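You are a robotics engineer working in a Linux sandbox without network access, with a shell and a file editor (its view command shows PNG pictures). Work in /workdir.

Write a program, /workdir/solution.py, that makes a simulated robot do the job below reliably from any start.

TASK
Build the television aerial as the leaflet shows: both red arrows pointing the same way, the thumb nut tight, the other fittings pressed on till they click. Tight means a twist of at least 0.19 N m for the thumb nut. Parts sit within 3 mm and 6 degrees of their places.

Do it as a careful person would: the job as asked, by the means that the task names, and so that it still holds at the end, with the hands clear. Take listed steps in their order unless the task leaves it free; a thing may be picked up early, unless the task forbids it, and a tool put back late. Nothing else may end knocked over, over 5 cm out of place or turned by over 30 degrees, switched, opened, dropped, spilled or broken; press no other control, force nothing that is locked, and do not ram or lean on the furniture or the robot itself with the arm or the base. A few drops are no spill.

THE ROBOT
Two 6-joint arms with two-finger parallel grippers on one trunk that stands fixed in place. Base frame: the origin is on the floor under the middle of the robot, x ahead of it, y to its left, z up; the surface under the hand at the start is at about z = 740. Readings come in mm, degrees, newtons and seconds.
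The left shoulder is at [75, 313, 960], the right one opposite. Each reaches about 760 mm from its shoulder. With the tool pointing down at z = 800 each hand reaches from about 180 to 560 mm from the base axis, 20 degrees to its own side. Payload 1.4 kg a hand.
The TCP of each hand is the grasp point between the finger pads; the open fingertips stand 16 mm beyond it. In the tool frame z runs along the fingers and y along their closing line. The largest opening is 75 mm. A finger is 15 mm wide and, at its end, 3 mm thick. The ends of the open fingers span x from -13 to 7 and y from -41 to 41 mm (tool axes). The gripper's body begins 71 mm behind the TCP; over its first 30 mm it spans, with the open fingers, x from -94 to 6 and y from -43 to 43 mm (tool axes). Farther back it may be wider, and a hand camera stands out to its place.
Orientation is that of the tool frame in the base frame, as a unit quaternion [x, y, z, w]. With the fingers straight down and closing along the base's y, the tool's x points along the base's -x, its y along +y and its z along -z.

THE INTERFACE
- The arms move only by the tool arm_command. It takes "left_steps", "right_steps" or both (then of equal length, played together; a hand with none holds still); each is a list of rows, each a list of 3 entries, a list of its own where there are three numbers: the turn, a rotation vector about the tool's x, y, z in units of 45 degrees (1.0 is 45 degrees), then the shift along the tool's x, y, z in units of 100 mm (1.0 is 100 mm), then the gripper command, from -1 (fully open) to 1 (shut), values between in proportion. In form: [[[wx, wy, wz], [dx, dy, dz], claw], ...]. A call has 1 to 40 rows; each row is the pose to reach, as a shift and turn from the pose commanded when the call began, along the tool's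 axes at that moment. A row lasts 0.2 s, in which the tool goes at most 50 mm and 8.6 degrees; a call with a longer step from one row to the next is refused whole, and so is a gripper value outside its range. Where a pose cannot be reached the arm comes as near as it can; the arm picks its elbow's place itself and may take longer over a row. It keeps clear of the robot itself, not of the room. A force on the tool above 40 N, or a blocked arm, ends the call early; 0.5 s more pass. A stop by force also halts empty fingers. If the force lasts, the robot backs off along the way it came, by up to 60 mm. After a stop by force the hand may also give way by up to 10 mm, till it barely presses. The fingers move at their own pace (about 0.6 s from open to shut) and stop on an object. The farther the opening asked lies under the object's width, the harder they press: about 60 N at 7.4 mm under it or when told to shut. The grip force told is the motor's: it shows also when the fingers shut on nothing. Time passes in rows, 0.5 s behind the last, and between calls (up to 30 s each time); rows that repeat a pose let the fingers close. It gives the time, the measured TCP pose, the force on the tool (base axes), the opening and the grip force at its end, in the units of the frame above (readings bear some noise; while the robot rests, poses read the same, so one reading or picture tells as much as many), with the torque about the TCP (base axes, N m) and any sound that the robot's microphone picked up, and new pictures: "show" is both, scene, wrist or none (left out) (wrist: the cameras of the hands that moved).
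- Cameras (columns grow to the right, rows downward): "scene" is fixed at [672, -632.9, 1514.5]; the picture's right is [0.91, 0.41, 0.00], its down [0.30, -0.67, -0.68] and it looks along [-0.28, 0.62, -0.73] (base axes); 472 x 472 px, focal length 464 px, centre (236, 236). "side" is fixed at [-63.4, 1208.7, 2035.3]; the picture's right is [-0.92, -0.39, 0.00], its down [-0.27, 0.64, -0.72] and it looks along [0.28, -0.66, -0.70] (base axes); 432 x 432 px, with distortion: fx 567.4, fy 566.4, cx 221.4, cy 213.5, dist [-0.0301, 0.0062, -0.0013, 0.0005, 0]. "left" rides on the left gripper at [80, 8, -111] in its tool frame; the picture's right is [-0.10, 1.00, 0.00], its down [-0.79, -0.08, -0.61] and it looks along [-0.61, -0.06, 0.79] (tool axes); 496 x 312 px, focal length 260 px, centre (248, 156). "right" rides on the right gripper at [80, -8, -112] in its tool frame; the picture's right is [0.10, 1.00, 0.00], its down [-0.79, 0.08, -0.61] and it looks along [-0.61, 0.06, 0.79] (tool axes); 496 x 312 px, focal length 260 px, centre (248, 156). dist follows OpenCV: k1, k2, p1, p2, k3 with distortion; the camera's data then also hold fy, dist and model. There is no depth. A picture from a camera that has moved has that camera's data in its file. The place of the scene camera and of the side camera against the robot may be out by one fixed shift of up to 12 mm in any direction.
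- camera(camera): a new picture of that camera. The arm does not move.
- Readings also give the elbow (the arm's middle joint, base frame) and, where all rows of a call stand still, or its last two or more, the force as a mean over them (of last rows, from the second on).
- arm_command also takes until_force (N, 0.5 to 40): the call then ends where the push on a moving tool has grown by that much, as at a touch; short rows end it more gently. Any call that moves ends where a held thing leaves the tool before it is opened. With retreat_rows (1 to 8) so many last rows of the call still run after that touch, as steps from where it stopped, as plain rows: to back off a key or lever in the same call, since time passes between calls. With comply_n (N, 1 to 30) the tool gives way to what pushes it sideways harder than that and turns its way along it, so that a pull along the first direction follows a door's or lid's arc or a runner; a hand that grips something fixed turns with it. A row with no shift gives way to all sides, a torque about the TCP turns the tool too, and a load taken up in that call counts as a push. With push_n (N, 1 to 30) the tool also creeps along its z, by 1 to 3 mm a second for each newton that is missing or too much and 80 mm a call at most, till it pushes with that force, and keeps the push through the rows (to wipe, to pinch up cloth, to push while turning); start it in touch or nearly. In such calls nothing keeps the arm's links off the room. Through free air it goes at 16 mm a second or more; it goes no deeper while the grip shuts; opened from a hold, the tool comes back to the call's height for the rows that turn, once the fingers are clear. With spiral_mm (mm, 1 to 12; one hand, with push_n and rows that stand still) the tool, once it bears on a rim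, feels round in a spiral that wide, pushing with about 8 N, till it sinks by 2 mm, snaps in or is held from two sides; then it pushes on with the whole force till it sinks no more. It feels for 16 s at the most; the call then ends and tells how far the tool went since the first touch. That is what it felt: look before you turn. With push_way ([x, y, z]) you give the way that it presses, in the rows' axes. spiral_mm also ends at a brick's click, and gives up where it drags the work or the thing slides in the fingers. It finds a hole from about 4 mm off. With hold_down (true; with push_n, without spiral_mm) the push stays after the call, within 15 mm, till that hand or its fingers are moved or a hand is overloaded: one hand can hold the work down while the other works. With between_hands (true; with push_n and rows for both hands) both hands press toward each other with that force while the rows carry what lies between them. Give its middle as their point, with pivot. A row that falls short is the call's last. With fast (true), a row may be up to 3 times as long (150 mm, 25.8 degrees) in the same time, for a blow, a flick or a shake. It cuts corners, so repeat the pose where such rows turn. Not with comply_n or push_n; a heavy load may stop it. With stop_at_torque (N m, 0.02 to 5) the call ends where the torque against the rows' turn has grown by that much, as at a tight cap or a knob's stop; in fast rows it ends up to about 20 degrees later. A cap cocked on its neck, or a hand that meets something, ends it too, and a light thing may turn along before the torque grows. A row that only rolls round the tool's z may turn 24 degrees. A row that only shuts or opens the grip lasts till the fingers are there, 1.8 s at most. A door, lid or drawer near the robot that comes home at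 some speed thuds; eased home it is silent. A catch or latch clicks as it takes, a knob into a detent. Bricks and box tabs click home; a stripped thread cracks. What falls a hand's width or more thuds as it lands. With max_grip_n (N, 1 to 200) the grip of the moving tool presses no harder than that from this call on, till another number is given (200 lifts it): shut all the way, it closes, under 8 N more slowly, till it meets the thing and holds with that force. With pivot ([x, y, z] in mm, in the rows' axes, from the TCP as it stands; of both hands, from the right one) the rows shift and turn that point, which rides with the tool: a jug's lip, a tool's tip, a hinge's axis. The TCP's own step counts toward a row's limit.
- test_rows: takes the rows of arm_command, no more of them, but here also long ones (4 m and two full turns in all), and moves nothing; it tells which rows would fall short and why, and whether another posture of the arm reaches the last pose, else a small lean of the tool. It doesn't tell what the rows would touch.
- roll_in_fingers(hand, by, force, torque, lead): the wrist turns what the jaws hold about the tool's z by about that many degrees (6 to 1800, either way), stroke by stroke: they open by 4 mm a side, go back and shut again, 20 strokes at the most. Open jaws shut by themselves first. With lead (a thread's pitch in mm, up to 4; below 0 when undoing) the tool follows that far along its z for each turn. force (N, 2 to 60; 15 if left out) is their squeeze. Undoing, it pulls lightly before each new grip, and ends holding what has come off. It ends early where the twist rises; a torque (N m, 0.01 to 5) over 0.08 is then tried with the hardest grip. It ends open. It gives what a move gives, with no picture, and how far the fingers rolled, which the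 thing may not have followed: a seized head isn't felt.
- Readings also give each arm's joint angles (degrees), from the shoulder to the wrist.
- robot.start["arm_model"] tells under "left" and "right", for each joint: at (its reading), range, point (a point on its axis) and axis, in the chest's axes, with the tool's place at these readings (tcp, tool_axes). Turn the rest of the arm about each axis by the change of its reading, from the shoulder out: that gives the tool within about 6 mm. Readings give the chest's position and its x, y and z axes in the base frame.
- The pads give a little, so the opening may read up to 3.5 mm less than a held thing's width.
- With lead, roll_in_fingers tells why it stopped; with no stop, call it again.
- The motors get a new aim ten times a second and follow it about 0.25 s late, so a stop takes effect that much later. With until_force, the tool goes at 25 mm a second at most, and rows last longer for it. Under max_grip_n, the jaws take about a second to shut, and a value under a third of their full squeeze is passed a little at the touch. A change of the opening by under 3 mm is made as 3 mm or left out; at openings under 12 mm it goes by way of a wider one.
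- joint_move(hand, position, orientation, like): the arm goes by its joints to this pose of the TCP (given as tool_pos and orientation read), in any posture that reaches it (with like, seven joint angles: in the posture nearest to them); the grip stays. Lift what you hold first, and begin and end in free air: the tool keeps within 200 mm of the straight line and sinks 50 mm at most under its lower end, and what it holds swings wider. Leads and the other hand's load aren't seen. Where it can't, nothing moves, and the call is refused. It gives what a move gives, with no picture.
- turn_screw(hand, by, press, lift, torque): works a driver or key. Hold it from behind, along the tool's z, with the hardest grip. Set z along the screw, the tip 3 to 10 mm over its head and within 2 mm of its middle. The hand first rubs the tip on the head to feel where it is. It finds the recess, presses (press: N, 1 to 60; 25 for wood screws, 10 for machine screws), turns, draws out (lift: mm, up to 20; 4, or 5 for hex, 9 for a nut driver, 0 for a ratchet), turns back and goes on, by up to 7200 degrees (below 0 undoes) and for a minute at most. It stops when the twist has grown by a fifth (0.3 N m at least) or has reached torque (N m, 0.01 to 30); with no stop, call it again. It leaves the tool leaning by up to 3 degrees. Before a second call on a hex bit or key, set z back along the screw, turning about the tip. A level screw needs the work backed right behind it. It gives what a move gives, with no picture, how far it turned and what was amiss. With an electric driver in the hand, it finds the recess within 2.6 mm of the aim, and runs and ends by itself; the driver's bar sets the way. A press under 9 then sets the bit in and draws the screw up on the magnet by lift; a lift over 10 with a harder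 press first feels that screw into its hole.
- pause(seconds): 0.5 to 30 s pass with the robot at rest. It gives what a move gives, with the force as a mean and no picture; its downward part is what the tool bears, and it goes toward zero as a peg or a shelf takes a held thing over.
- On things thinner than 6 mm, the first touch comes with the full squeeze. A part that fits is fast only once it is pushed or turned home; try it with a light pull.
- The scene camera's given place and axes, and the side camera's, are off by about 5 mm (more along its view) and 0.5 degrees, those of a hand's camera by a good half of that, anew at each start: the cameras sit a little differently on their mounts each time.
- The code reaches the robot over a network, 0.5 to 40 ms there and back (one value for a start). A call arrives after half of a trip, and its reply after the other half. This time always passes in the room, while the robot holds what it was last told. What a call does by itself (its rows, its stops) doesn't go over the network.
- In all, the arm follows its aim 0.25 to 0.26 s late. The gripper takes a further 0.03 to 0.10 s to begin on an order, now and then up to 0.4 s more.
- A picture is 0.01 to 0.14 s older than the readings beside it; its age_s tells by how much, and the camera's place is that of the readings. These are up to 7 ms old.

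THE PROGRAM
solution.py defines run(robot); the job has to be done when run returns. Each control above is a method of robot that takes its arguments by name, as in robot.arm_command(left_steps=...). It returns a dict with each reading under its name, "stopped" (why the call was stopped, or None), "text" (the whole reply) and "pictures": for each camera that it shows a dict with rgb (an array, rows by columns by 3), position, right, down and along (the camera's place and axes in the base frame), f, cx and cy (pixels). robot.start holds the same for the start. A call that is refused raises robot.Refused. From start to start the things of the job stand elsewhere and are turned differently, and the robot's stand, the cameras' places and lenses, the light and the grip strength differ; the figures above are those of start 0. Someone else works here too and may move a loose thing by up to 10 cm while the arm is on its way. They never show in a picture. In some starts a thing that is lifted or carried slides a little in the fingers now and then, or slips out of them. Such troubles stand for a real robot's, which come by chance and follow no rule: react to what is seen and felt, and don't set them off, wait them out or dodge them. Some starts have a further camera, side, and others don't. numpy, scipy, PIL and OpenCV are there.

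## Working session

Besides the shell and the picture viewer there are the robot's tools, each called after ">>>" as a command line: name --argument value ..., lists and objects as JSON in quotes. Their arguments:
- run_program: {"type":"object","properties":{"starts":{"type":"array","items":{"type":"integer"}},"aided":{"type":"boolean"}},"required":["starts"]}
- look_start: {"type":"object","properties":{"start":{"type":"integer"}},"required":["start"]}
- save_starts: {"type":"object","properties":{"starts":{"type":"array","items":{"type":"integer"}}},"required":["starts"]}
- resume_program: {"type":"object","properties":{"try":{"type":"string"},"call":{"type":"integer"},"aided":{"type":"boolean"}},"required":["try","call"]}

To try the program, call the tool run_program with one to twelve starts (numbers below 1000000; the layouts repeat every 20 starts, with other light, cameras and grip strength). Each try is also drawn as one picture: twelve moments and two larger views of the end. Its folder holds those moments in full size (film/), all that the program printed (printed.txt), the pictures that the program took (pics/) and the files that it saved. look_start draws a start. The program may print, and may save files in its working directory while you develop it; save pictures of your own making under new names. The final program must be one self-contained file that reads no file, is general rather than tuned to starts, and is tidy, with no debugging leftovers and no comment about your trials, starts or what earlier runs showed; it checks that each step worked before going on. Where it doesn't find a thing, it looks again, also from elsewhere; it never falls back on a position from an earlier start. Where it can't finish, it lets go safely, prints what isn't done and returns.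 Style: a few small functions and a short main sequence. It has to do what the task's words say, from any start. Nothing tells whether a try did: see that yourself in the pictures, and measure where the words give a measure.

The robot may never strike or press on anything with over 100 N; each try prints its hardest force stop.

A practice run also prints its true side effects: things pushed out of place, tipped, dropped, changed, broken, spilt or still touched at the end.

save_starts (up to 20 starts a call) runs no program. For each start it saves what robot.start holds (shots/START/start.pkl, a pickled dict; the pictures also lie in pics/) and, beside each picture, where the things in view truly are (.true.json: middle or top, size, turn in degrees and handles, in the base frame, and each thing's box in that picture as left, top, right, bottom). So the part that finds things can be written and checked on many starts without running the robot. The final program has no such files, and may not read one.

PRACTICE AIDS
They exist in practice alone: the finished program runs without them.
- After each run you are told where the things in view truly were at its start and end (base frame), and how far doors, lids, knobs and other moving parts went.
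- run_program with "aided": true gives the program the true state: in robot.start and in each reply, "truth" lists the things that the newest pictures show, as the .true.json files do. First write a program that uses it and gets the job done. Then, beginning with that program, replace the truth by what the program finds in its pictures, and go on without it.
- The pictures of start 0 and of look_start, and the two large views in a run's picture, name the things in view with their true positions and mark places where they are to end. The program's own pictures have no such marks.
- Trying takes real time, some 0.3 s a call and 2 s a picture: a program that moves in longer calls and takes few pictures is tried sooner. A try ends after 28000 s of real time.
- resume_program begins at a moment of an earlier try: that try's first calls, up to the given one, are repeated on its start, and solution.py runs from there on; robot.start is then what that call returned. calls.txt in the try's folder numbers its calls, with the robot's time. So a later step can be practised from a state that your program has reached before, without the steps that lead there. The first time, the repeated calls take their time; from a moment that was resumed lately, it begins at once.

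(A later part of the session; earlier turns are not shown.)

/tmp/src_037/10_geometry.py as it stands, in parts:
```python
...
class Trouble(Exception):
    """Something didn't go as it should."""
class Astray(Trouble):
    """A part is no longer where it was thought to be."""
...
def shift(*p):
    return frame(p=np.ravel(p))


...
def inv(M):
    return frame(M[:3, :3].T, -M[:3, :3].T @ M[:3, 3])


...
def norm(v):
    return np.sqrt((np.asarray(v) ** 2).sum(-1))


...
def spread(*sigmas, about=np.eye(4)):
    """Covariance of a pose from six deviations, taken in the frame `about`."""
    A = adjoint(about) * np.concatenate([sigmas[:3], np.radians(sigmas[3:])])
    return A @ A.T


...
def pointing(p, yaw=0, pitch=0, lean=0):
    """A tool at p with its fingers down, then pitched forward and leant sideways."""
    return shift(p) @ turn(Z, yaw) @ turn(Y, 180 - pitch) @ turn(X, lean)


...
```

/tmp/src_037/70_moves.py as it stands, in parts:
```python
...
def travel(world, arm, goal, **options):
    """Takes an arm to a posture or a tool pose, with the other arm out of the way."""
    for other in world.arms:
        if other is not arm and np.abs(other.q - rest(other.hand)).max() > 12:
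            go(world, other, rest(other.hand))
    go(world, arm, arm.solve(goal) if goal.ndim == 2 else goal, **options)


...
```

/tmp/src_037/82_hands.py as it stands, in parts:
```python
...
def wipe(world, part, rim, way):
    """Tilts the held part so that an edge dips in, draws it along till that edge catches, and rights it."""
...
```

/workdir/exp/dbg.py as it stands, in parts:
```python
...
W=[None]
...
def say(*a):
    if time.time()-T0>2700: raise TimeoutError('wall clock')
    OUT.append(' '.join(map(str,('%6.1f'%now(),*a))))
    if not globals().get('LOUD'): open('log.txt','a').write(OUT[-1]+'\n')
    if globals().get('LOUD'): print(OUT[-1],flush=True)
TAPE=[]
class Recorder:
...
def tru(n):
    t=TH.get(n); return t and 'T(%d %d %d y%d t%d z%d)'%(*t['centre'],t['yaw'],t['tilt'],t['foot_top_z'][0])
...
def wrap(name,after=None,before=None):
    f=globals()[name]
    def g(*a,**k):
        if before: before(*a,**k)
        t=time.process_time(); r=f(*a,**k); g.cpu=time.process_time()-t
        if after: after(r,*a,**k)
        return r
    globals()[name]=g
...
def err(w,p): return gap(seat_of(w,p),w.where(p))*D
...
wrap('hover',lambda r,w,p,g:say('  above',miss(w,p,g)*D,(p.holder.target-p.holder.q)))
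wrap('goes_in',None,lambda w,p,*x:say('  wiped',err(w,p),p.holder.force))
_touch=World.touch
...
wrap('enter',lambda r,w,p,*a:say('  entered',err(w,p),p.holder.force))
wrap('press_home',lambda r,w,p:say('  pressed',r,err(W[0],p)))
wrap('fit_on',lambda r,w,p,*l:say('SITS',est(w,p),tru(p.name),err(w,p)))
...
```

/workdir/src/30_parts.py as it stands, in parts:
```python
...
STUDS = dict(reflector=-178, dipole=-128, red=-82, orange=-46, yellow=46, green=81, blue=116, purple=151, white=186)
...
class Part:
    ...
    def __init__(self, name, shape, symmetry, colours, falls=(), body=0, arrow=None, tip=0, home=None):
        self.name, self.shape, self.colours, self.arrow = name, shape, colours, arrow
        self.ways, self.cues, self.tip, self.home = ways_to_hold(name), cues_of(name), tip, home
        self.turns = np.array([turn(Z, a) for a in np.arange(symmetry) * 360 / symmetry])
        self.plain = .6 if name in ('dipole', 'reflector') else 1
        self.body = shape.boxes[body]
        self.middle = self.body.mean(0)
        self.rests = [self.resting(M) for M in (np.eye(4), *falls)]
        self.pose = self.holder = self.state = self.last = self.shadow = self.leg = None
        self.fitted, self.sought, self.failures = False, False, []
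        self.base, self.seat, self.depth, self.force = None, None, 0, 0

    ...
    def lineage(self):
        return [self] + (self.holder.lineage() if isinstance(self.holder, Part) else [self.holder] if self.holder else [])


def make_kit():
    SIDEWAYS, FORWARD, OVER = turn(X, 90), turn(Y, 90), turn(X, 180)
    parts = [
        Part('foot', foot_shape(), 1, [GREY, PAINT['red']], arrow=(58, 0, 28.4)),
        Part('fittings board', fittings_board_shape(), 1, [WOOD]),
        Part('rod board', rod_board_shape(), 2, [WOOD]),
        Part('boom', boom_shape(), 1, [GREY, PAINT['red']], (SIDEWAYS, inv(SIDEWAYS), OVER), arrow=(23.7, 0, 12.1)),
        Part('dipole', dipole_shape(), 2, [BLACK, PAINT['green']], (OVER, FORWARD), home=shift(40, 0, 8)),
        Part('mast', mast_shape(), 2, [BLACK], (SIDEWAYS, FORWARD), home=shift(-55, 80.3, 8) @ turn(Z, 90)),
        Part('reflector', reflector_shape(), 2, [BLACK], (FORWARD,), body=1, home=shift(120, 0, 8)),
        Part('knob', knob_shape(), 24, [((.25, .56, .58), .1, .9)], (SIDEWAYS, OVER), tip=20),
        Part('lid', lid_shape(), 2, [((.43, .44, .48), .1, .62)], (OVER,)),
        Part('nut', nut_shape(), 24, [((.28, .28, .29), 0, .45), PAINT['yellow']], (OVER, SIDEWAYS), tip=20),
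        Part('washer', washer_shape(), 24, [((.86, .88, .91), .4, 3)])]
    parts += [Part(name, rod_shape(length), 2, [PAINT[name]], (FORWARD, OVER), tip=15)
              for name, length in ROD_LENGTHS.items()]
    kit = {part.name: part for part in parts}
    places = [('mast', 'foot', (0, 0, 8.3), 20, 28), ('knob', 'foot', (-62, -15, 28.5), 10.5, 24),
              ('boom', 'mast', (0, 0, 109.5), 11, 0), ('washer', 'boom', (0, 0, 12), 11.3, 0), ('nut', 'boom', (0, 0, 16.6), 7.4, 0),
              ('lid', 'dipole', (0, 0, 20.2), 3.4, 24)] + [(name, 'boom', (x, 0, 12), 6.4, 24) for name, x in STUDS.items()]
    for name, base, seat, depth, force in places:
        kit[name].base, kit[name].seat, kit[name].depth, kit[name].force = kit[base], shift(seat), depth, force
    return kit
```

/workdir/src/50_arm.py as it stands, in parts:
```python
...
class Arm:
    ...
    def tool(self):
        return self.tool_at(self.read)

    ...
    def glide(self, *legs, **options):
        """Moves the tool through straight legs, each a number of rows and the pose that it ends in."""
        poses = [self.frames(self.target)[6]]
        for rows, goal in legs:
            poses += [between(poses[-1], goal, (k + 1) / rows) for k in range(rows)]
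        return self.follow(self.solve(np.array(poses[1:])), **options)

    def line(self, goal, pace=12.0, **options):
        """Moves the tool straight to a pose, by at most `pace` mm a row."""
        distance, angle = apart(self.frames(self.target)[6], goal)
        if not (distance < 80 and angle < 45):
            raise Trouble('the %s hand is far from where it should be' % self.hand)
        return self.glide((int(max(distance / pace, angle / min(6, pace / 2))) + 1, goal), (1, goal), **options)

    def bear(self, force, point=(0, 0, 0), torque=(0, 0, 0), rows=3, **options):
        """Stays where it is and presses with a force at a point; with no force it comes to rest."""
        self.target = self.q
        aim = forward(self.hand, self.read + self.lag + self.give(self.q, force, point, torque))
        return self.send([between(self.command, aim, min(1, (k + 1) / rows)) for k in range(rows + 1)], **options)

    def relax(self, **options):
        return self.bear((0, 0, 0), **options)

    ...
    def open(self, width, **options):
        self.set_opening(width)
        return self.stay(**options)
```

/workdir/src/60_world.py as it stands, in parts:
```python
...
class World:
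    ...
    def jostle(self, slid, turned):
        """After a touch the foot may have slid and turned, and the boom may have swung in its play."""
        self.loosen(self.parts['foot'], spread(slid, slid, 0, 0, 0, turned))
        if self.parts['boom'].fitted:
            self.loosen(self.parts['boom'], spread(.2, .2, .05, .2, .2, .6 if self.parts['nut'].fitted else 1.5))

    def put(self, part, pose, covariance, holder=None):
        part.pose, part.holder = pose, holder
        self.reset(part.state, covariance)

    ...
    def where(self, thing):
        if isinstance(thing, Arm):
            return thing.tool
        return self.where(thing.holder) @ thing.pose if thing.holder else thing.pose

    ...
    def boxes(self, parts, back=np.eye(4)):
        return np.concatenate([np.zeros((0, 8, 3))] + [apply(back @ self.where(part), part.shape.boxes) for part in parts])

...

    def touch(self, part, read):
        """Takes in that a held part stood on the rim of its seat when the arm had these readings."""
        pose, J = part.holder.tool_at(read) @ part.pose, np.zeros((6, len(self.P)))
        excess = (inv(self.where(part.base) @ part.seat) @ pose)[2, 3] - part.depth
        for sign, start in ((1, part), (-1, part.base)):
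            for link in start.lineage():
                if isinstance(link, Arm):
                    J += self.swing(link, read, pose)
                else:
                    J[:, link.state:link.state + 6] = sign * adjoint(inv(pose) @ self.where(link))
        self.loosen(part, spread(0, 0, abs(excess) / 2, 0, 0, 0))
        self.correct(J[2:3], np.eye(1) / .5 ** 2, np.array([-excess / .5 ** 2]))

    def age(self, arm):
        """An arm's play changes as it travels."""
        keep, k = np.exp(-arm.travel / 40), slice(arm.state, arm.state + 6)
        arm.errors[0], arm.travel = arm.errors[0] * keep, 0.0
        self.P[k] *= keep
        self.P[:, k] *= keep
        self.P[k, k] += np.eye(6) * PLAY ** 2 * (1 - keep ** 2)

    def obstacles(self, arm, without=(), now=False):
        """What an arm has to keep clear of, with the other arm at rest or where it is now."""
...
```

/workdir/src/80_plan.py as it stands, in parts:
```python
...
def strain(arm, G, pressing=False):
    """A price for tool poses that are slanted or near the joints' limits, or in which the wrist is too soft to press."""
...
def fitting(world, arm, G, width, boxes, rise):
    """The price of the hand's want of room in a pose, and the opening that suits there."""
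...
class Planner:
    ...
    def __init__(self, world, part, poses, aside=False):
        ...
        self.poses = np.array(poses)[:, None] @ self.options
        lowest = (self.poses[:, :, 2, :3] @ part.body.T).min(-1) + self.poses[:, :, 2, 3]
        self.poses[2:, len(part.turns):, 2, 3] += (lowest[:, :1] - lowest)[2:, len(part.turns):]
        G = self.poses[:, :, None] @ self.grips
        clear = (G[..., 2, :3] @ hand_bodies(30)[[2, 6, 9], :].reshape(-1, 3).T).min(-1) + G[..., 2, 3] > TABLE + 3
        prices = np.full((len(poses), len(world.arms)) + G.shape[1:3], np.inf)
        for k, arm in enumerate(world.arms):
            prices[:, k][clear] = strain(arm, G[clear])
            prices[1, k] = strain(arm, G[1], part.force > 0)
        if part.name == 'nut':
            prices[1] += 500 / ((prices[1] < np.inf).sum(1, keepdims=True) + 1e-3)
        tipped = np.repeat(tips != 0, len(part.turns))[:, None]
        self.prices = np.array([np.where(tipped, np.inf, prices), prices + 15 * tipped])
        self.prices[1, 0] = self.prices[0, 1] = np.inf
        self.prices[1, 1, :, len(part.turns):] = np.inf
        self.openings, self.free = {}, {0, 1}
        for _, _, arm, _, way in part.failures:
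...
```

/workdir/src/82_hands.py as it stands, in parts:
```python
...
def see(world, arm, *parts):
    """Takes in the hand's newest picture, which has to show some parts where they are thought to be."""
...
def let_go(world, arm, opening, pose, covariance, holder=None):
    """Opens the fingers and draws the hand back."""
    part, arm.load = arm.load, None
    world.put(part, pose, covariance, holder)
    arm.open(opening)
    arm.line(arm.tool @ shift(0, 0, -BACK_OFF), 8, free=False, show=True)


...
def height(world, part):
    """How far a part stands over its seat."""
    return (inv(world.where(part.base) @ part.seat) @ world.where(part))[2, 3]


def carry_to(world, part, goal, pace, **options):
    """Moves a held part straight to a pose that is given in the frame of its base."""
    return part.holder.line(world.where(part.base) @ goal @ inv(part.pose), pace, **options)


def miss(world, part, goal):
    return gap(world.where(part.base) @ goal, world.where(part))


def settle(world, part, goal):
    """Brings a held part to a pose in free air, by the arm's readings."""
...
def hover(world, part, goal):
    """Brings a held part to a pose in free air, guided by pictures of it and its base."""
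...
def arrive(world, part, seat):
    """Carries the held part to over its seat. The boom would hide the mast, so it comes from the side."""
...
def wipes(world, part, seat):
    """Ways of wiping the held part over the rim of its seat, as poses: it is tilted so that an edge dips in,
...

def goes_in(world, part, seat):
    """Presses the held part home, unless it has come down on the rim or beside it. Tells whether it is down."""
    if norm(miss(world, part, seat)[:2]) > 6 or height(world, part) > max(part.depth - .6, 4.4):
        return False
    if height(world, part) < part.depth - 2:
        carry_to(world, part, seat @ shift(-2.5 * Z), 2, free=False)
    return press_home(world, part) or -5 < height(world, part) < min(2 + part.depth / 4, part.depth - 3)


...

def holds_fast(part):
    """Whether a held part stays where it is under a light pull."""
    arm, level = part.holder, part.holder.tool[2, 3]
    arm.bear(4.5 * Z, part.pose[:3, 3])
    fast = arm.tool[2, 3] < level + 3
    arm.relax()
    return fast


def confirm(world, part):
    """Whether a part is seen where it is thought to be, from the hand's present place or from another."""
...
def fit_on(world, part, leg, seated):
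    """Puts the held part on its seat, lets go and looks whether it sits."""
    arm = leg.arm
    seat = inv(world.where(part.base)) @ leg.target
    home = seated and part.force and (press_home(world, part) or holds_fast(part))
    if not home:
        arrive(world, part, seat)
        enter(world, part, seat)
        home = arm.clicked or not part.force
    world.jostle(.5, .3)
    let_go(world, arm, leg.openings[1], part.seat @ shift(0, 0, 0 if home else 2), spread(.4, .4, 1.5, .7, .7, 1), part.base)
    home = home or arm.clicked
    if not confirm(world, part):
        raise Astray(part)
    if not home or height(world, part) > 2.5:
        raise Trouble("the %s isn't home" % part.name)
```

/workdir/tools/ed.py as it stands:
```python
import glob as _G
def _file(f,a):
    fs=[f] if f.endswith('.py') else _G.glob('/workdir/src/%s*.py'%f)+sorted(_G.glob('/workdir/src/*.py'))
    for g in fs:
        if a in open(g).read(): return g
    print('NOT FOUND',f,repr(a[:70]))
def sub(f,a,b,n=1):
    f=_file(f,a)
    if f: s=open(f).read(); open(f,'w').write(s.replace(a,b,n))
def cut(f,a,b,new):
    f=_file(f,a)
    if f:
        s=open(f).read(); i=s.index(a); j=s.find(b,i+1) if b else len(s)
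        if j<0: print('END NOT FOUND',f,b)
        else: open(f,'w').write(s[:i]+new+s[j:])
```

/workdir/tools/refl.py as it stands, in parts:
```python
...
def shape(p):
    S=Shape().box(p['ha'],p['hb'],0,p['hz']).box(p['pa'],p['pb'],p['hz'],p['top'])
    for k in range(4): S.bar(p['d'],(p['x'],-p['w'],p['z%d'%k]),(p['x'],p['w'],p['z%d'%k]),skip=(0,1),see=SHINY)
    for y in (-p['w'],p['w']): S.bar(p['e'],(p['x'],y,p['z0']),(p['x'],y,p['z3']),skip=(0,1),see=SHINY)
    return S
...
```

```bash
cd /workdir; cp -r src /tmp/src_039; python - <<'EOF'
exec(open('/workdir/tools/ed.py').read())
cut('82','def goes_in(','def holds_fast(','''def wipe(world, part, seat, poses, look):
    """Lifts the held part off the rim that it has landed on, and wipes it over the rim at that height."""
    arm, excess = part.holder, height(world, part) - part.depth
    if excess > 8:
        raise Trouble('something lies on the seat of the %s' % part.name)
    world.jostle(.2, .2)
    arm.line(shift((6 + max(0, -excess)) * Z) @ arm.tool, 3, free=False)
    if look:
        hover(world, part, seat @ shift(0, 0, part.depth + 4 + max(0, excess)))
    poses = shift(max(excess, -4) * Z) @ poses
    settle(world, part, poses[0])
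    arm.glide(*zip((7, 12, 6, 5), world.where(part.base) @ poses[1:] @ inv(part.pose)), free=False)


def enter(world, part, seat):
    """Lowers the held part onto its seat and presses it home. Where it doesn't click, it is given up only
    once it can't fall: a deep seat tells by the height that it has taken the part, and the lid lies safely anyhow."""
    arm, rim = part.holder, part.depth
    patience = 0 if part.depth > 10 else 2 * len(part.failures) if part.name == 'lid' else 4
    arm.clicked = False
    carry_to(world, part, seat @ shift(0, 0, part.depth - 8), 1.2, free=False)
    for k, poses in enumerate([None, *wipes(world, part, seat)]):
        if k:
            rim = height(world, part)
            wipe(world, part, seat, poses, k % 2 == 0)
        if norm(miss(world, part, seat)[:2]) > 6 or height(world, part) > max(part.depth - .6, rim - 1.5, 4.4):
            continue
        if height(world, part) < part.depth - 2:
            carry_to(world, part, seat @ shift(-2.5 * Z), 2, free=False)
        patience -= 1
        if (press(arm, part.pose[:3, 3], (8, 11, 13, 15, 17, 19, 22) if part.catch else (3, 5))
                or patience < 0 and -5 < height(world, part) < max(4.4, 2 + part.depth / 4)):
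            return
    raise Trouble("the %s doesn't go in" % part.name)


def press(arm, point, forces):
    """Presses down harder and harder, at a point of the tool, till something clicks or gives way."""
    level = arm.tool[2, 3]
    for force in forces:
        if arm.clicked or arm.tool[2, 3] < level - 9 or not arm.bear(-force * Z, point):
            break
    arm.relax()
    return arm.clicked


def tamp(world, part):
    """Presses on a seated part with the tips of the shut fingers, which can't cant it. Tells whether it clicks."""
    ways = [(pointing(part.top * Z, yaw, pitch), np.array([1 + 5.75 * np.sign(pitch), 0, 15.8]))
            for yaw in range(0, 360, 15) for pitch in range(-20, 50, 10)]
    options = [(strain(arm, world.where(part) @ pose @ shift(-tip), True), arm, pose @ shift(-tip), tip)
               for arm in world.arms for pose, tip in ways]
    for price, arm, pose, tip in sorted(options, key=lambda option: option[0]):
        if price < np.inf and fitting(world, arm, world.where(part) @ pose, 0, world.obstacles(arm, [part]), 25)[1]:
            arm.open(0)
            travel(world, arm, world.where(part) @ shift(25 * Z) @ pose, show=True)
            see(world, arm, *part.lineage()[::-1])
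            arm.line(world.where(part) @ shift(4 * Z) @ pose, 4)
            arm.clicked = False
            arm.line(world.where(part) @ shift(-2.5 * Z) @ pose, 1.5, free=False)
            press(arm, tip, (8, 11, 14, 17, 20, 24, 28))
            arm.line(shift(30 * Z) @ arm.tool, 6, free=False)
            world.jostle(.5, .3)
            world.put(part, part.pose @ shift(-arm.clicked * height(world, part) * Z), spread(.5, .5, 1, 1, 1, 1), part.base)
            return arm.clicked
    return False


''')
sub('82','-arm.clicked * height(world, part) * Z','-height(world, part) * arm.clicked * Z')
cut('82','    home = seated and part.force',None,'''    home = seated and part.catch and holds_fast(part)
    if not home:
        arrive(world, part, seat)
        enter(world, part, seat)
        home = arm.clicked or not part.catch
    world.jostle(.5, .3)
    let_go(world, arm, leg.openings[1], part.seat @ shift(0, 0, 0 if home else 2), spread(.4, .4, 1.5, .7, .7, 1), part.base)
    home = home or arm.clicked
    if not confirm(world, part):
        raise Astray(part)
    if not (height(world, part) < 2.5 if home else tamp(world, part)):
        raise Trouble("the %s isn't home" % part.name)
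''')
cut('60','    def touch(','    def age(','')
sub('80','part.force > 0','part.catch'); sub('84','part.force > 0','part.catch')
sub('30',"        self.base, self.seat, self.depth, self.force = None, None, 0, 0","        self.base, self.seat, self.depth, self.catch = None, None, 0, name not in ('boom', 'washer', 'nut')")
cut('30',"    places = [('mast'","    return kit",'''    places = [('mast', 'foot', (0, 0, 8.3), 20), ('knob', 'foot', (-62, -15, 28.5), 10.5), ('boom', 'mast', (0, 0, 109.5), 11),
              ('washer', 'boom', (0, 0, 12), 11.3), ('nut', 'boom', (0, 0, 16.6), 7.4), ('lid', 'dipole', (0, 0, 20.2), 3.4)]
    for name, base, seat, depth in places + [(name, 'boom', (x, 0, 12), 6.4) for name, x in STUDS.items()]:
        kit[name].base, kit[name].seat, kit[name].depth = kit[base], shift(seat), depth
''')
sub('30',"        self.middle = self.body.mean(0)\n","        self.middle, self.top = self.body.mean(0), 17 if name == 'dipole' else shape.boxes[..., 2].max()\n")
p='/workdir/exp/dbg.py'
cut(p,"wrap('goes_in'","if globals().get('LOUD'):\n    _fo","""wrap('wipe',lambda r,w,p,*x:say('  wiped',err(w,p),p.holder.force),lambda w,p,*x:say('  rim',err(w,p),p.holder.force,tru(p.name)))
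wrap('tamp',lambda r,w,p:say('  tamped',r,err(w,p),tru(p.name)))
""")
sub(p,"wrap('press_home',lambda r,w,p:say('  pressed',r,err(W[0],p)))","wrap('press',lambda r,a,*x:say('  pressed',r,a.load and err(W[0],a.load)))")
EOF
cat src/75_find.py src/77_search.py
```

```text
# ---------------------------------------------------------------- finding things

CELL = 4.0
FOUND = .52


def grid(low, high):
    return np.stack(np.meshgrid(*(np.arange(a, b, CELL) for a, b in zip(low[:2], high[:2])), [0], indexing='ij'), -1)[:, :, 0]


def overhead(views, images, points):
    """The pictures, or maps made of them, read off at a grid of points."""
    total = weight = 0
    for view, image in zip(views, images):
        Q = apply(inv(view.camera), points)
        uv = view.pixels(Q).astype('f4')
        w = (cv2.remap(view.free, uv, None, cv2.INTER_NEAREST) * (300 / norm(Q)) ** 3)[..., None]
        total, weight = total + w * cv2.remap(image, uv, None, cv2.INTER_LINEAR).reshape(*uv.shape[:2], -1), weight + w
    return (total / (weight + .03)).astype('f4')


def footprint(half, yaw):
    """A filter that weighs the inside of a turned rectangle against a band round it."""
    band = 8 + .4 * min(min(half), 30)
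    span = np.arange(-np.ceil((norm(half) + band + 4) / CELL), np.ceil((norm(half) + band + 4) / CELL) + 1) * CELL
    points = np.stack(np.meshgrid(span, span, indexing='ij'), -1) @ turn(Z, yaw)[:2, :2]
    beyond = (np.abs(points) - half).max(-1)
    inside, outside = np.clip(-beyond / CELL, 0, 1), (beyond > 4) & (beyond < 4 + band)
    return inside / inside.sum() - .8 * outside / outside.sum()


def yaws_of(part, rest, fine):
    """The turns about the upright that make a resting part look different, in steps of `fine` mm at its ends."""
    upright = abs(rest[2, 2]) > .9
    period = 360 / len(part.turns) if upright else 360
    count = period / np.degrees(fine / norm(apply(rest, part.shape.boxes)[..., :2]).max())
    return np.linspace(0, period, 1 if period < 20 else int(np.clip(count, period / 20, period / 3)), endpoint=False)


def patches(world, part, views, area, rests):
    """Places in an area where the pictures have a part's colour and size, the likeliest first.
    Gives each with the resting poses that suit it."""
    size = norm(part.body - part.middle)[0]
    points = grid(area[0] - size - 20, area[1] + size + 20)
    points[..., 2] = world.ground(points)
    for view in views:
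        view.free = world.recall(view).uncovered()
    colours = [likeness(cv2.GaussianBlur(view.image, (0, 0), .8) / view.arm.white, part.colours) for view in views]
    pale = part.colours[0][2] > 1.5
    busy = overhead(views, [view.corners() for view in views], points + 6 * Z)[..., 0] if pale else None
    poses, scores = [], []
    for rest in rests:
        corners = apply(rest, part.body)
        low, high = corners.min(0), corners.max(0)
        levels = np.linspace(low[2], high[2], 2 * int((high - low)[2] / 30) + 3)[1::2]
        solid = np.min([overhead(views, colours, points + z * Z) for z in levels], 0)[..., 0]
        for yaw in yaws_of(part, rest, 14):
            score = cv2.filter2D(solid, -1, footprint(high[:2], yaw), borderType=cv2.BORDER_CONSTANT)
            poses.append((rest, yaw))
            scores.append((score + .12 * solid) * busy if pale else score)
    scores = np.array(scores) * ((points[..., :2] > area[0]) & (points[..., :2] < area[1])).all(-1)
    best = scores.max(0)
    peaks = np.argwhere((best == cv2.dilate(best, np.ones((9, 9)))) & (best > .3 * best.max()))
    for i, j in sorted(peaks, key=lambda k: -best[tuple(k)])[:8 if size < 60 else 2]:
        near = scores[:, max(i - 1, 0):i + 2, max(j - 1, 0):j + 2].max((1, 2))
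        yield points[i, j], [pose for pose, score in zip(poses, near) if score > .85 * best[i, j] or size < 60]


def seeing(views, part, pose):
    """The views that show a part in some pose, the best first."""
    def merit(view):
        return len(view.outline(part.shape, inv(view.camera) @ pose)[0])
    merits = [merit(view) for view in views]
    return [views[k] for k in np.argsort(merits)[::-1] if merits[k] > max(12, .5 * max(merits))]


def laid(world, part, view, C, rest):
    """A pose that was seen by a camera, moved along the line of sight till the part rests."""
    pose = view.camera @ C
    middle, eye = apply(pose, part.middle), view.camera[:3, 3]
    height = world.ground(middle) + apply(rest, part.middle)[2]
    middle = eye + (middle - eye) * (height - eye[2]) / (middle[2] - eye[2])
    return shift(*middle[:2], world.ground(middle)) @ turn(Z, yaw_of(pose @ inv(rest))) @ rest


def guesses(world, part, view, place, poses):
    """The resting poses near a place whose outlines match a picture best."""
    back, radius = inv(view.camera), 14 * view.f / norm(place - view.camera[:3, 3])
    reach = norm(part.shape.boxes - part.middle).max()

    def tried(rest, yaw):
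        return (*view.slide(part.shape, back @ shift(place) @ turn(Z, yaw) @ rest, radius), rest, yaw)

    found = []
    for rest in part.rests:
        coarse = sorted((tried(r, yaw) for r, yaw in poses if r is rest), key=lambda t: -t[0])
        for first in [t for k, t in enumerate(coarse[:4]) if all(abs((t[3] - u[3] + 180) % 360 - 180) > 45 for u in coarse[:k])]:
            steps = np.degrees(np.array([-7, -3.5, 3.5, 7]) / reach) * (len(coarse) > 1 or reach > 60)
            found.append(max([first] + [tried(rest, first[3] + step) for step in steps if step], key=lambda t: t[0]))
    return [(score, laid(world, part, view, C, rest)) for score, C, rest, _ in found]


def doubt(part, pose, level, height, tilt, yaw):
    """The covariance of a part's pose from deviations of its middle and of its turn, in the room's axes."""
    return spread(level, level, height, tilt, tilt, yaw, about=shift(part.middle) @ frame(pose[:3, :3].T))


def hue_match(world, part, views):
    """How far the pictures have the part's colour where it is thought to be, and red where its arrow is."""
    inner = part.middle + .5 * (part.body - part.middle)
    shares = []
    for points, colours in ((inner, part.colours), ([part.arrow] if part.arrow else [], [PAINT['red']])):
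        seen = []
        for view in views if len(points) else ():
            C = inv(world.refresh(view).camera) @ world.where(part)
            ok = view.in_sight(part.shape if points is not inner else Shape(), C, np.array(points), part.shape)
            seen += list(likeness(view.colours(view.pixels(apply(C, points))[None])[0] / view.arm.white, colours)[ok])
        shares.append(min(1, np.mean(seen) / .4) if seen else .7 if len(points) else 1)
    return .6 + .4 * min(shares)


class Fit:
    """A part fitted to pictures from a first pose, with the state of the world that follows from it."""

    def __init__(self, world, part, views, pose, sigmas):
        before = world.snapshot()
        world.put(part, pose, doubt(part, pose, *sigmas))
        quality, n, odds = np.array([(*world.track(view, part, .4), world.right_way_round(view, part)) for view in views]).T
        self.quality = quality @ n / (n.sum() + 1e-6) * hue_match(world, part, views)
        self.odds = odds.sum()
        self.merit = (self.quality - .35) * n.sum() ** .4 * (1 + .05 * pose[2, 2] - .01 * sigmas[2]) * 1.5 ** min(0, self.odds)
        self.views, self.sigmas, self.pose, self.after = views, sigmas, part.pose, world.snapshot()
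        world.go_back(before)


def leaning(part, pose):
    """Poses like a flat one in which a part is propped up on one side."""
    middle = apply(pose, part.middle)
    level = [axis for axis in pose[:3, :3].T if abs(axis[2]) < .5]
    for axis, angle in itertools.product(level, (-22, 22)):
        M = turn(axis, angle) @ shift(-middle) @ pose
        lowest = apply(M, part.shape.boxes)[..., 2].min()
        if -lowest < middle[2] - apply(pose, part.body)[:, 2].min() + 8:
            yield shift(middle + 1.5 * Z) @ M


def flat(part, pose):
    """Whether a pose is within a few degrees of one in which a part rests."""
    return np.abs((pose @ part.turns)[:, 2, :3]).max() > .986


def twins(part, pose):
    """Poses in which a part looks much the same, but for its arrow or its hole."""
    axes = [Z] if part.arrow else [Y] if part.tip or part.name == 'lid' else []
    return [part.flipped(pose, axis) for axis in axes]


def find(world, part, views, area, rests=None, level=4, first=(), least=FOUND):
    """Searches an area, given by two corners, for a part in some pictures, trying the poses `first` too.
    Books the best fit and gives it, if it is good."""
    def ranked(more):
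        return sorted(fits + more, key=lambda fit: -fit.merit * (fit.quality > least))

    world.forget(part)
    found, fits = [], []
    for place, poses in patches(world, part, views, np.array(area), rests or part.rests):
        for view in seeing(views, part, shift(place) @ turn(Z, poses[0][1]) @ poses[0][0])[:1]:
            found += guesses(world, part, view, place, poses)
    found.sort(key=lambda f: -f[0])
    for pose in [*first] + [pose for score, pose in found[:8] if score > .55 * found[0][0]]:
        shown = views if len(views) < 4 else seeing(views, part, pose)[:3]
        if shown:
            fits = ranked([Fit(world, part, shown, pose, (level, .25, .3, 3))])
    if not fits:
        return None
    if part.tip and fits[0].quality < .85:
        propped = [Fit(world, part, fit.views, pose, (level, 3, 10, 6)) for fit in fits[:3] for pose in leaning(part, fit.pose)]
        fits = ranked([fit for fit in propped if not flat(part, fit.pose)])
    best = fits[0]
    fits = ranked([Fit(world, part, best.views, pose, best.sigmas) for pose in twins(part, best.pose)])
    best = fits[0]
    rivals = [fit.merit for fit in fits if min(apart(best.pose @ M, fit.pose)[1] for M in part.turns) > 45]
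    best.lead = best.merit / max(rivals + [.01])
    if best.quality < least:
        return None
    world.go_back(best.after)
    return best


# ---------------------------------------------------------------- looking round

SURVEY = ((250, 450, -18), (250, 280, -18), (255, 100, -18), (390, 100, 0), (410, 280, 0), (410, 450, 0))
BOARDS = {'fittings board': -1, 'rod board': 1}


def extent(world, parts, margin=0):
    corners = world.boxes(parts).reshape(-1, 3)[:, :2]
    return np.array([corners.min(0) - margin, corners.max(0) + margin])


def overview(world):
    """Pictures of the whole table from above."""
    views = []
    for arm in world.arms:
        world.find_mount(world.picture(arm))
    for arm in world.arms:
        for x, y, pitch in SURVEY:
            travel(world, arm, pointing((x, y * SIDE[arm.hand], 950), 0, pitch), show=True)
            views.append(world.picture(arm))
            world.find_mount(views[-1])
        arm.white = np.median([view.white() for view in views if view.arm is arm], 0)
    return views


def find_boards(world, views):
    """Finds the two boards, which also tell how the arms are out of true."""
    for name, side in BOARDS.items():
        board, own = world.parts[name], [view for view in views if SIDE[view.arm.hand] == side]
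        area = np.sort([(250, 100 * side), (650, 560 * side)], 0)
        if not any(find(world, board, some, area, level=15) for some in [own] + [[view] for view in own]):
            raise Trouble('the %s was not found' % name)
        for view in own:
            world.track(view, board)


def mark_out(world):
    """Notes the part of the table that is sure to be there, and fences off the leaflet behind it."""
    right, left = (extent(world, [world.parts[name]]) for name in BOARDS)
    world.area = extent(world, [world.parts[name] for name in BOARDS])
    far = world.area[1, 0]
    world.fence = np.array([cuboid((far + back, right[1, 1] - 35, TABLE), (1100, left[0, 1] + 30, TABLE + top))
                            for back, top in ((35, 45), (55, 100), (80, 170), (110, 400))]
                           + [cuboid((far + 170, -900, TABLE), (1100, 900, 1100))])


def survey(world):
    """Gets a first idea of where everything is."""
    views = overview(world)
    find_boards(world, views)
    mark_out(world)
    fittings, rods, foot = (world.parts[name] for name in (*BOARDS, 'foot'))
    if not find(world, foot, views, ((200, -250), (700, 300)), level=20):
        locate(world, foot)
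    for view in views:
        for part in (fittings, rods, foot):
            world.track(view, part)
    for part in world.parts.values():
        if part.seat is not None:
            area = (extent(world, [fittings, rods], 30) if part.name == 'boom' else
                    extent(world, [rods], 100) if part.name in ROD_LENGTHS else extent(world, [fittings], 60))
            part.last = np.r_[area.mean(0), BOARD]
            find(world, part, views, area, None if part.tip else part.rests[:1], least=.45,
                 first=[] if part.home is None else [fittings.pose @ part.home])
    for name in ('reflector', 'mast', 'dipole', 'boom'):
        if world.parts[name].pose is None:
            locate(world, world.parts[name])


def examine(world, part):
    """Looks closely at a part where it is thought to be, from several sides if it isn't plain how it lies."""
    place, size = world.middle(part), norm(part.body - part.middle)[0]
    views, ways, pose, fit = [], [], part.pose, None
    while len(views) < 3:
        end_on = bool(part.cues and views and abs(pose[2, 2]) < .9)
        view = look_at(world, place, 160 + .8 * size, ways, [views[0].arm] if views else None, pose[:3, 2] * end_on, 25)
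        if view is None:
            break
        views.append(view)
        fit = find(world, part, views, (place[:2] - 25, place[:2] + 25), first=[pose], least=.48)
        if fit:
            pose = fit.pose
            plain = pose[2, 2] > .995 or len(views) > 1 and (fit.odds > 1 or not part.cues)
            if fit.quality > .6 and fit.lead > 1.1 and plain:
                break
        elif len(views) > 1:
            break
    if not fit:
        world.forget(part)
    return bool(fit)


def locate(world, part):
    """Makes sure of where a part is. If it isn't where it was, looks round, farther and farther."""
    part.sought = True
    if part.pose is not None and examine(world, part):
        return
    last = np.array([430, 0, TABLE]) if part.last is None else part.last
    spots = np.array([last[:2] + (i * 130, j * 130) for i in range(-4, 5) for j in range(-9, 10)])
    spots = spots[(spots[:, 0] > 150) & (spots[:, 0] < 720) & (np.abs(spots[:, 1]) < 640)]
    ways = []
    for spot in sorted([last[:2], *spots], key=lambda spot: norm(spot - last[:2])):
        view = look_at(world, np.r_[spot, BOARD], 270, ways if norm(spot - last[:2]) < 1 else [], room=38)
        if view and find(world, part, [view], (spot - 135, spot + 135), least=.45) and examine(world, part):
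            return
    raise Trouble('the %s was not found' % part.name)
```

```bash
cd /workdir; ./seg 30 "SAVED purple" "XXX" 170 | head -14; echo; ./seg 27 "SAVED yellow" "XXX" 170 | grep -v "see #\|load #" | head -40; cat tools/show.py tools/st.py tools/fq.py
```

```text
1110.5 examine False white:none T(490 377 748 y-21 t91 z735) #167 None
1136.5 examine False white:none T(490 377 748 y-21 t91 z735) #173 None
1162.4 examine True white(307 85 747 y-54 t13) T(490 377 748 y-21 t91 z735) #177 q0.49 lead1.10 odds0.0 n3
1162.4 TROUBLE no way was found to move the white white(307 85 747 y-54 t13) T(490 377 748 y-21 t91 z735)
1175.8 examine False white:none T(490 377 748 y-21 t91 z735) #179 None
1205.6 examine False white:none T(490 377 748 y-21 t91 z735) #184 None
1247.0 examine True white(430 -53 748 y-99 t99) T(490 377 748 y-21 t91 z735) #190 q0.59 lead1.55 odds0.0 n3
1247.0 TROUBLE no way was found to move the white white(430 -53 748 y-99 t99) T(490 377 748 y-21 t91 z735)
1252.0 examine False white:none T(490 377 748 y-21 t91 z735) #190 None
1273.1 examine False white:none T(490 377 748 y-21 t91 z735) #193 None
1303.1 examine False white:none T(490 377 748 y-21 t91 z735) #196 q0.50 lead1.43 odds0.0 n1
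1321.7 examine False white:none T(490 377 748 y-21 t91 z735) #199 None
1359.8 examine True white(559 -91 748 y45 t120) T(490 377 748 y-21 t91 z735) #204 q0.60 lead1.29 odds1.1 n3
1359.8 TROUBLE no way was found to move the white white(559 -91 748 y45 t120) T(490 377 748 y-21 t91 z735)

1138.3 examine True green(476 290 760 y-7 t0) T(477 286 760 y-8 t0 z748) #159 q0.64 lead2.08 odds2.1 n2
1138.3 plan green left final 14 [30 30] [-3 48 86 46 10 94] [-25 33 82 58 -6 -39] cpu0.2
1152.6 hold 13.1 [0.4 0.4 0.9] [0 0 -0.08 -0.13 -0 -0 ]
1165.9 above [0.46 0.04 -0.85 0.13 0.03 -0.07] [-0.09 -0.04 -0.13 0.11 -0.13 -0.15]
1168.7 wiped [0.49 0.43 2.63 -0.08 0.15 -0.08] [0 -0.4 2.2]
1180.4 pressed False [0.78 0.08 2.86 -2.29 1.77 0.28]
1180.4 entered [0.78 0.08 2.86 -2.29 1.77 0.28] [0.5 -1.1 0.2]
1189.3 confirm False #167 foot0.74 boom0.53 gree0.20 [-0 0 2 0 0 0]
1189.3 TROUBLE the green isn't where it was green(407 115 885 y104 t1) T(290 69 754 y107 t167 z726)
1214.7 examine True green(288 72 752 y108 t168) T(290 69 754 y107 t167 z726) #171 q0.68 lead3.03 odds3.0 n2
1214.7 plan green right ('stage' array([428 -393 761]) np.float64(0.0)) 20 [36 36] [53 32 126 -11 -25 -51] [-36 44 110 30 -36 82] cpu2.8
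1224.5 TROUBLE no free way for the right arm green(288 72 752 y108 t168) T(290 69 754 y107 t167 z726)
1243.1 examine True green(289 72 752 y108 t168) T(290 69 754 y107 t167 z726) #173 q0.70 lead3.10 odds3.0 n2
1243.1 plan green left ('stage' array([514 329 761]) np.float64(0.0)) 20 [36 36] [-36 26 160 -52 19 33] [17 69 55 64 26 -71] cpu1.8
1256.2 TROUBLE the green isn't where it was green(289 72 752 y108 t168) T(290 69 754 y107 t167 z726)
1269.4 examine True green(288 71 752 y108 t168) T(290 69 754 y107 t167 z726) #176 q0.64 lead4.34 odds3.7 n2
1269.4 plan green right ('stage' array([384 -401 761]) np.float64(0.0)) 20 [36 36] [49 33 131 -22 -34 -52] [-29 56 82 66 -14 28] cpu3.0
1277.5 TROUBLE no free way for the right arm green(288 71 752 y108 t168) T(290 69 754 y107 t167 z726)
1296.7 examine True green(288 72 752 y108 t168) T(290 69 754 y107 t167 z726) #178 q0.70 lead3.08 odds3.0 n2
1296.7 plan green right ('stage' array([428 -393 761]) np.float64(0.0)) 20 [36 36] [54 32 126 -12 -25 -51] [-36 44 110 30 -36 82] cpu2.7
1306.5 TROUBLE no free way for the right arm green(288 72 752 y108 t168) T(290 69 754 y107 t167 z726)
1325.2 examine True green(288 72 752 y108 t168) T(290 69 754 y107 t167 z726) #180 q0.70 lead2.99 odds3.0 n2
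1325.2 plan green left ('stage' array([514 305 761]) np.float64(0.0)) 20 [36 36] [-41 21 154 -34 11 32] [-15 71 56 63 -35 72] cpu2.4
1344.5 hold 18.8 [0.2 0 -0.7] [1.49 0 0.27 0 0.38 0 ]
1381.8 examine True green(518 312 755 y158 t90) T(520 307 755 y89 t90 z748) #187 q0.53 lead2.44 odds3.1 n3
1381.8 plan green left ('stage' array([368 344 750]) np.float64(1.0)) 20 [36 36] [16 69 53 65 23 -72] [28 31 127 19 51 87] cpu0.6
1393.0 hold 19.0 [-1.1 -1.1 0.6] [0.17 -0 -0.35 -0 -0.08 -0 ]
1422.9 examine True green(367 343 760 y119 t0) T(369 339 760 y120 t0 z748) #194 q0.57 lead3.26 odds2.8 n3
1422.9 plan green left final 14 [30 30] [7 25 130 6 -8 -21] [-28 26 94 46 -13 -40] cpu0.1
1432.2 hold 13.1 [0 -0.6 0.6] [0 0.07 -1.08 0.16 -0 0 ]
1445.7 above [-0.27 -0.35 -0.63 0.01 0.07 -0.01] [-0.04 -0.08 -0.04 0.17 -0.07 -0.03]
1448.5 wiped [-0.51 -0.15 4.07 -0.34 0.12 0.02] [0.2 -0.8 3.9]
1460.3 pressed False [1.2 -0.76 4.48 -0.38 -0.32 0.11]
1461.8 rim [1.46 0.19 11.29] -> [1.45 0.77 12.92] [0.4 0.7 -0.3]
1473.4 wiped [0.05 -2.53 6.07 -0.44 0.25 -0.02] [3.5 -2 1.3]
1477.9 above [-0.16 -0.07 0.9 0.09 0.08 0.12] [-0.04 -0.01 0.24 -0.26 -0.09 0.11]
1477.9 rim [-0.13 -0.04 11.29] -> [-0.11 0.3 12.21] [0.5 -0.4 -0.3]
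1486.6 wiped [-0.08 0.66 5.86 -0.37 0.31 0 ] [-0.3 0.7 3.6]
1488.4 rim [0.16 1.82 10.33] -> [0.14 1.89 10.64] [-0.1 0 -0.9]
1498.1 wiped [0.01 -0.92 5.86 -0.57 0.48 -0.03] [-1.3 -0.1 2.9]
"""show.py start:part:idx,idx ... : crops with the outlines as they stood when each next picture was taken"""
exec(open('/workdir/tools/lib.py').read())
import sys
sys.path.insert(0,'/workdir/tools'); from replay import rdir
K=make_kit(); ims=[]; sc=float(sys.argv[1]); n=int(sys.argv[2])
for arg in sys.argv[3:]:
    s,names,idx=arg.split(':'); L=pickle.load(open(rdir(s)+'/log.pkl','rb')); names=names.split(',')
    for i in map(int,idx.split(',')):
        r=dict(L[i]); r['rgb']=cv2.imdecode(r['rgb'],1); v=View(r); P=r.get('after') or r['poses']; cam=r.get('cam2',r['camera']); v.screen(hand_shape(r['width']),inv(r['mount']),1)
        items=[(K[m].shape,inv(cam)@P[m],((0,255,255),(255,255,0),(255,0,255))[k%3]) for k,m in enumerate(names) if m in P]
        for S,C,_ in items: v.screen(S,C,.3)
        c=v.pixels(apply(items[0][1],K[names[0]].middle)) if items and names[0] in P else v.size/2
        im=draw(v,items,sc,1.5,(c,(n,n)) if n else None); cv2.putText(im,'%s #%d'%(s,i),(3,12),0,.45,(255,255,255)); ims.append(im)
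sheet(ims,min(len(ims),max(1,1250//ims[0].shape[1])))
# st.py: state(file) -> world, without robot
import sys,glob,pickle
exec(''.join(open(f).read() for f in sorted(glob.glob('/workdir/src/[1-8]*.py'))))
np.set_printoptions(precision=2,suppress=True,linewidth=200)
class Fake:
    start=pickle.load(open('/workdir/shots/0/start.pkl','rb'))
def state(f):
    w=World(Fake); S=pickle.load(open(f,'rb')); w.P,w.area,w.fence=S['P'],S['area'],S['fence']
    for a,d in zip(w.arms,S['arms']): vars(a).update(d)
    for n,(pose,last,h,*f) in S['parts'].items(): p=w.parts[n]; p.pose,p.last,p.holder,p.fitted=pose,last,h and w.parts[h],f[0] if f else bool(h)
    return w
# fq.py start:part:rest:x:y:yaw ... : why can't it be taken
exec(open('/workdir/tools/fall.py').read().rsplit("if __name__",1)[0])
for arg in sys.argv[1:]:
    s,name,k,x,y,yaw=arg.split(':')
    for w,p in world_at(int(s)):
        if p.name==name: break
    xy=np.array([float(x),float(y),0]); xy[2]=w.ground(xy); p.pose=shift(xy)@turn(Z,float(yaw))@p.rests[int(k)]
    P=Planner(w,p,[w.where(p),w.where(p.base)@p.seat]+waystations(w,p)); print(arg,xy,len(P.ways),'of',len(p.ways),P.prices.shape); n=0
    for arm,o,k in sorted(np.argwhere(P.prices[0,0]<1e3),key=lambda i:P.prices[0,0][tuple(i)]):
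        a=w.arms[arm]; G=P.poses[0,o]@P.grips[k]; wd=P.ways[k][1]; Q=a.solve(np.array([G,G@shift(0,0,-45),shift(0,0,26)@G])); h=hand_bodies(wd,7)
        if n<14: n+=1; print('  ',a.hand[0],wd,G[:3,2].round(1),round(P.prices[0,0,arm,o,k]),np.round(fitting(w,a,G,wd,P.boxes[arm],26)[0]),'lee%.0f'%a.leeway(Q).min(),np.array([separation(B[None],P.boxes[arm]) for B in w.bodies(a,Q[0],h)]).round().astype(int),(P.prices[1,:,arm,:,k].min(1)<1e3).sum())
    print(P.solve()[1],len(P.openings))
```

```bash
cd /workdir; python tools/show.py 2 0 039_start30:white,purple:166,167,172,173 ; ./seg 30 "plan purple" "examine" 150 | tail -3; grep "survey" runs/039_start30/log.txt | head -1 | cut -c1-900
```

```text
1082.1 confirm True #162 foot0.78 mast0.79 boom0.72 purp0.77 [0.19 -0.01 -0.96 0.02 0.01 -0.09]
1082.1 SITS purple(286 137 883 y126 t1) T(285 137 882 y127 t0 z870) [0.19 -0.01 -0.96 0.02 0.01 -0.09]
1110.5 examine False white:none T(490 377 748 y-21 t91 z735) #167 None
  78.6 survey foot(355 -72 760 y80 t0) fittings board(327 -329 751 y-1 t0) rod board(306 333 746 y177 t1) boom(213 18 749 y-83 t0) dipole(367 -329 759 y-1 t0) mast(273 -248 816 y90 t0) reflector(447 -332 797 y-1 t0) knob(211 -321 756 y0 t0) lid(307 -369 754 y113 t0) nut(214 -267 755 y0 t0) washer(300 -312 750 y0 t0) red(287 333 760 y176 t0) orange:none yellow:none green:none blue(201 338 760 y177 t0) purple(329 331 760 y-4 t0) white:none
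```

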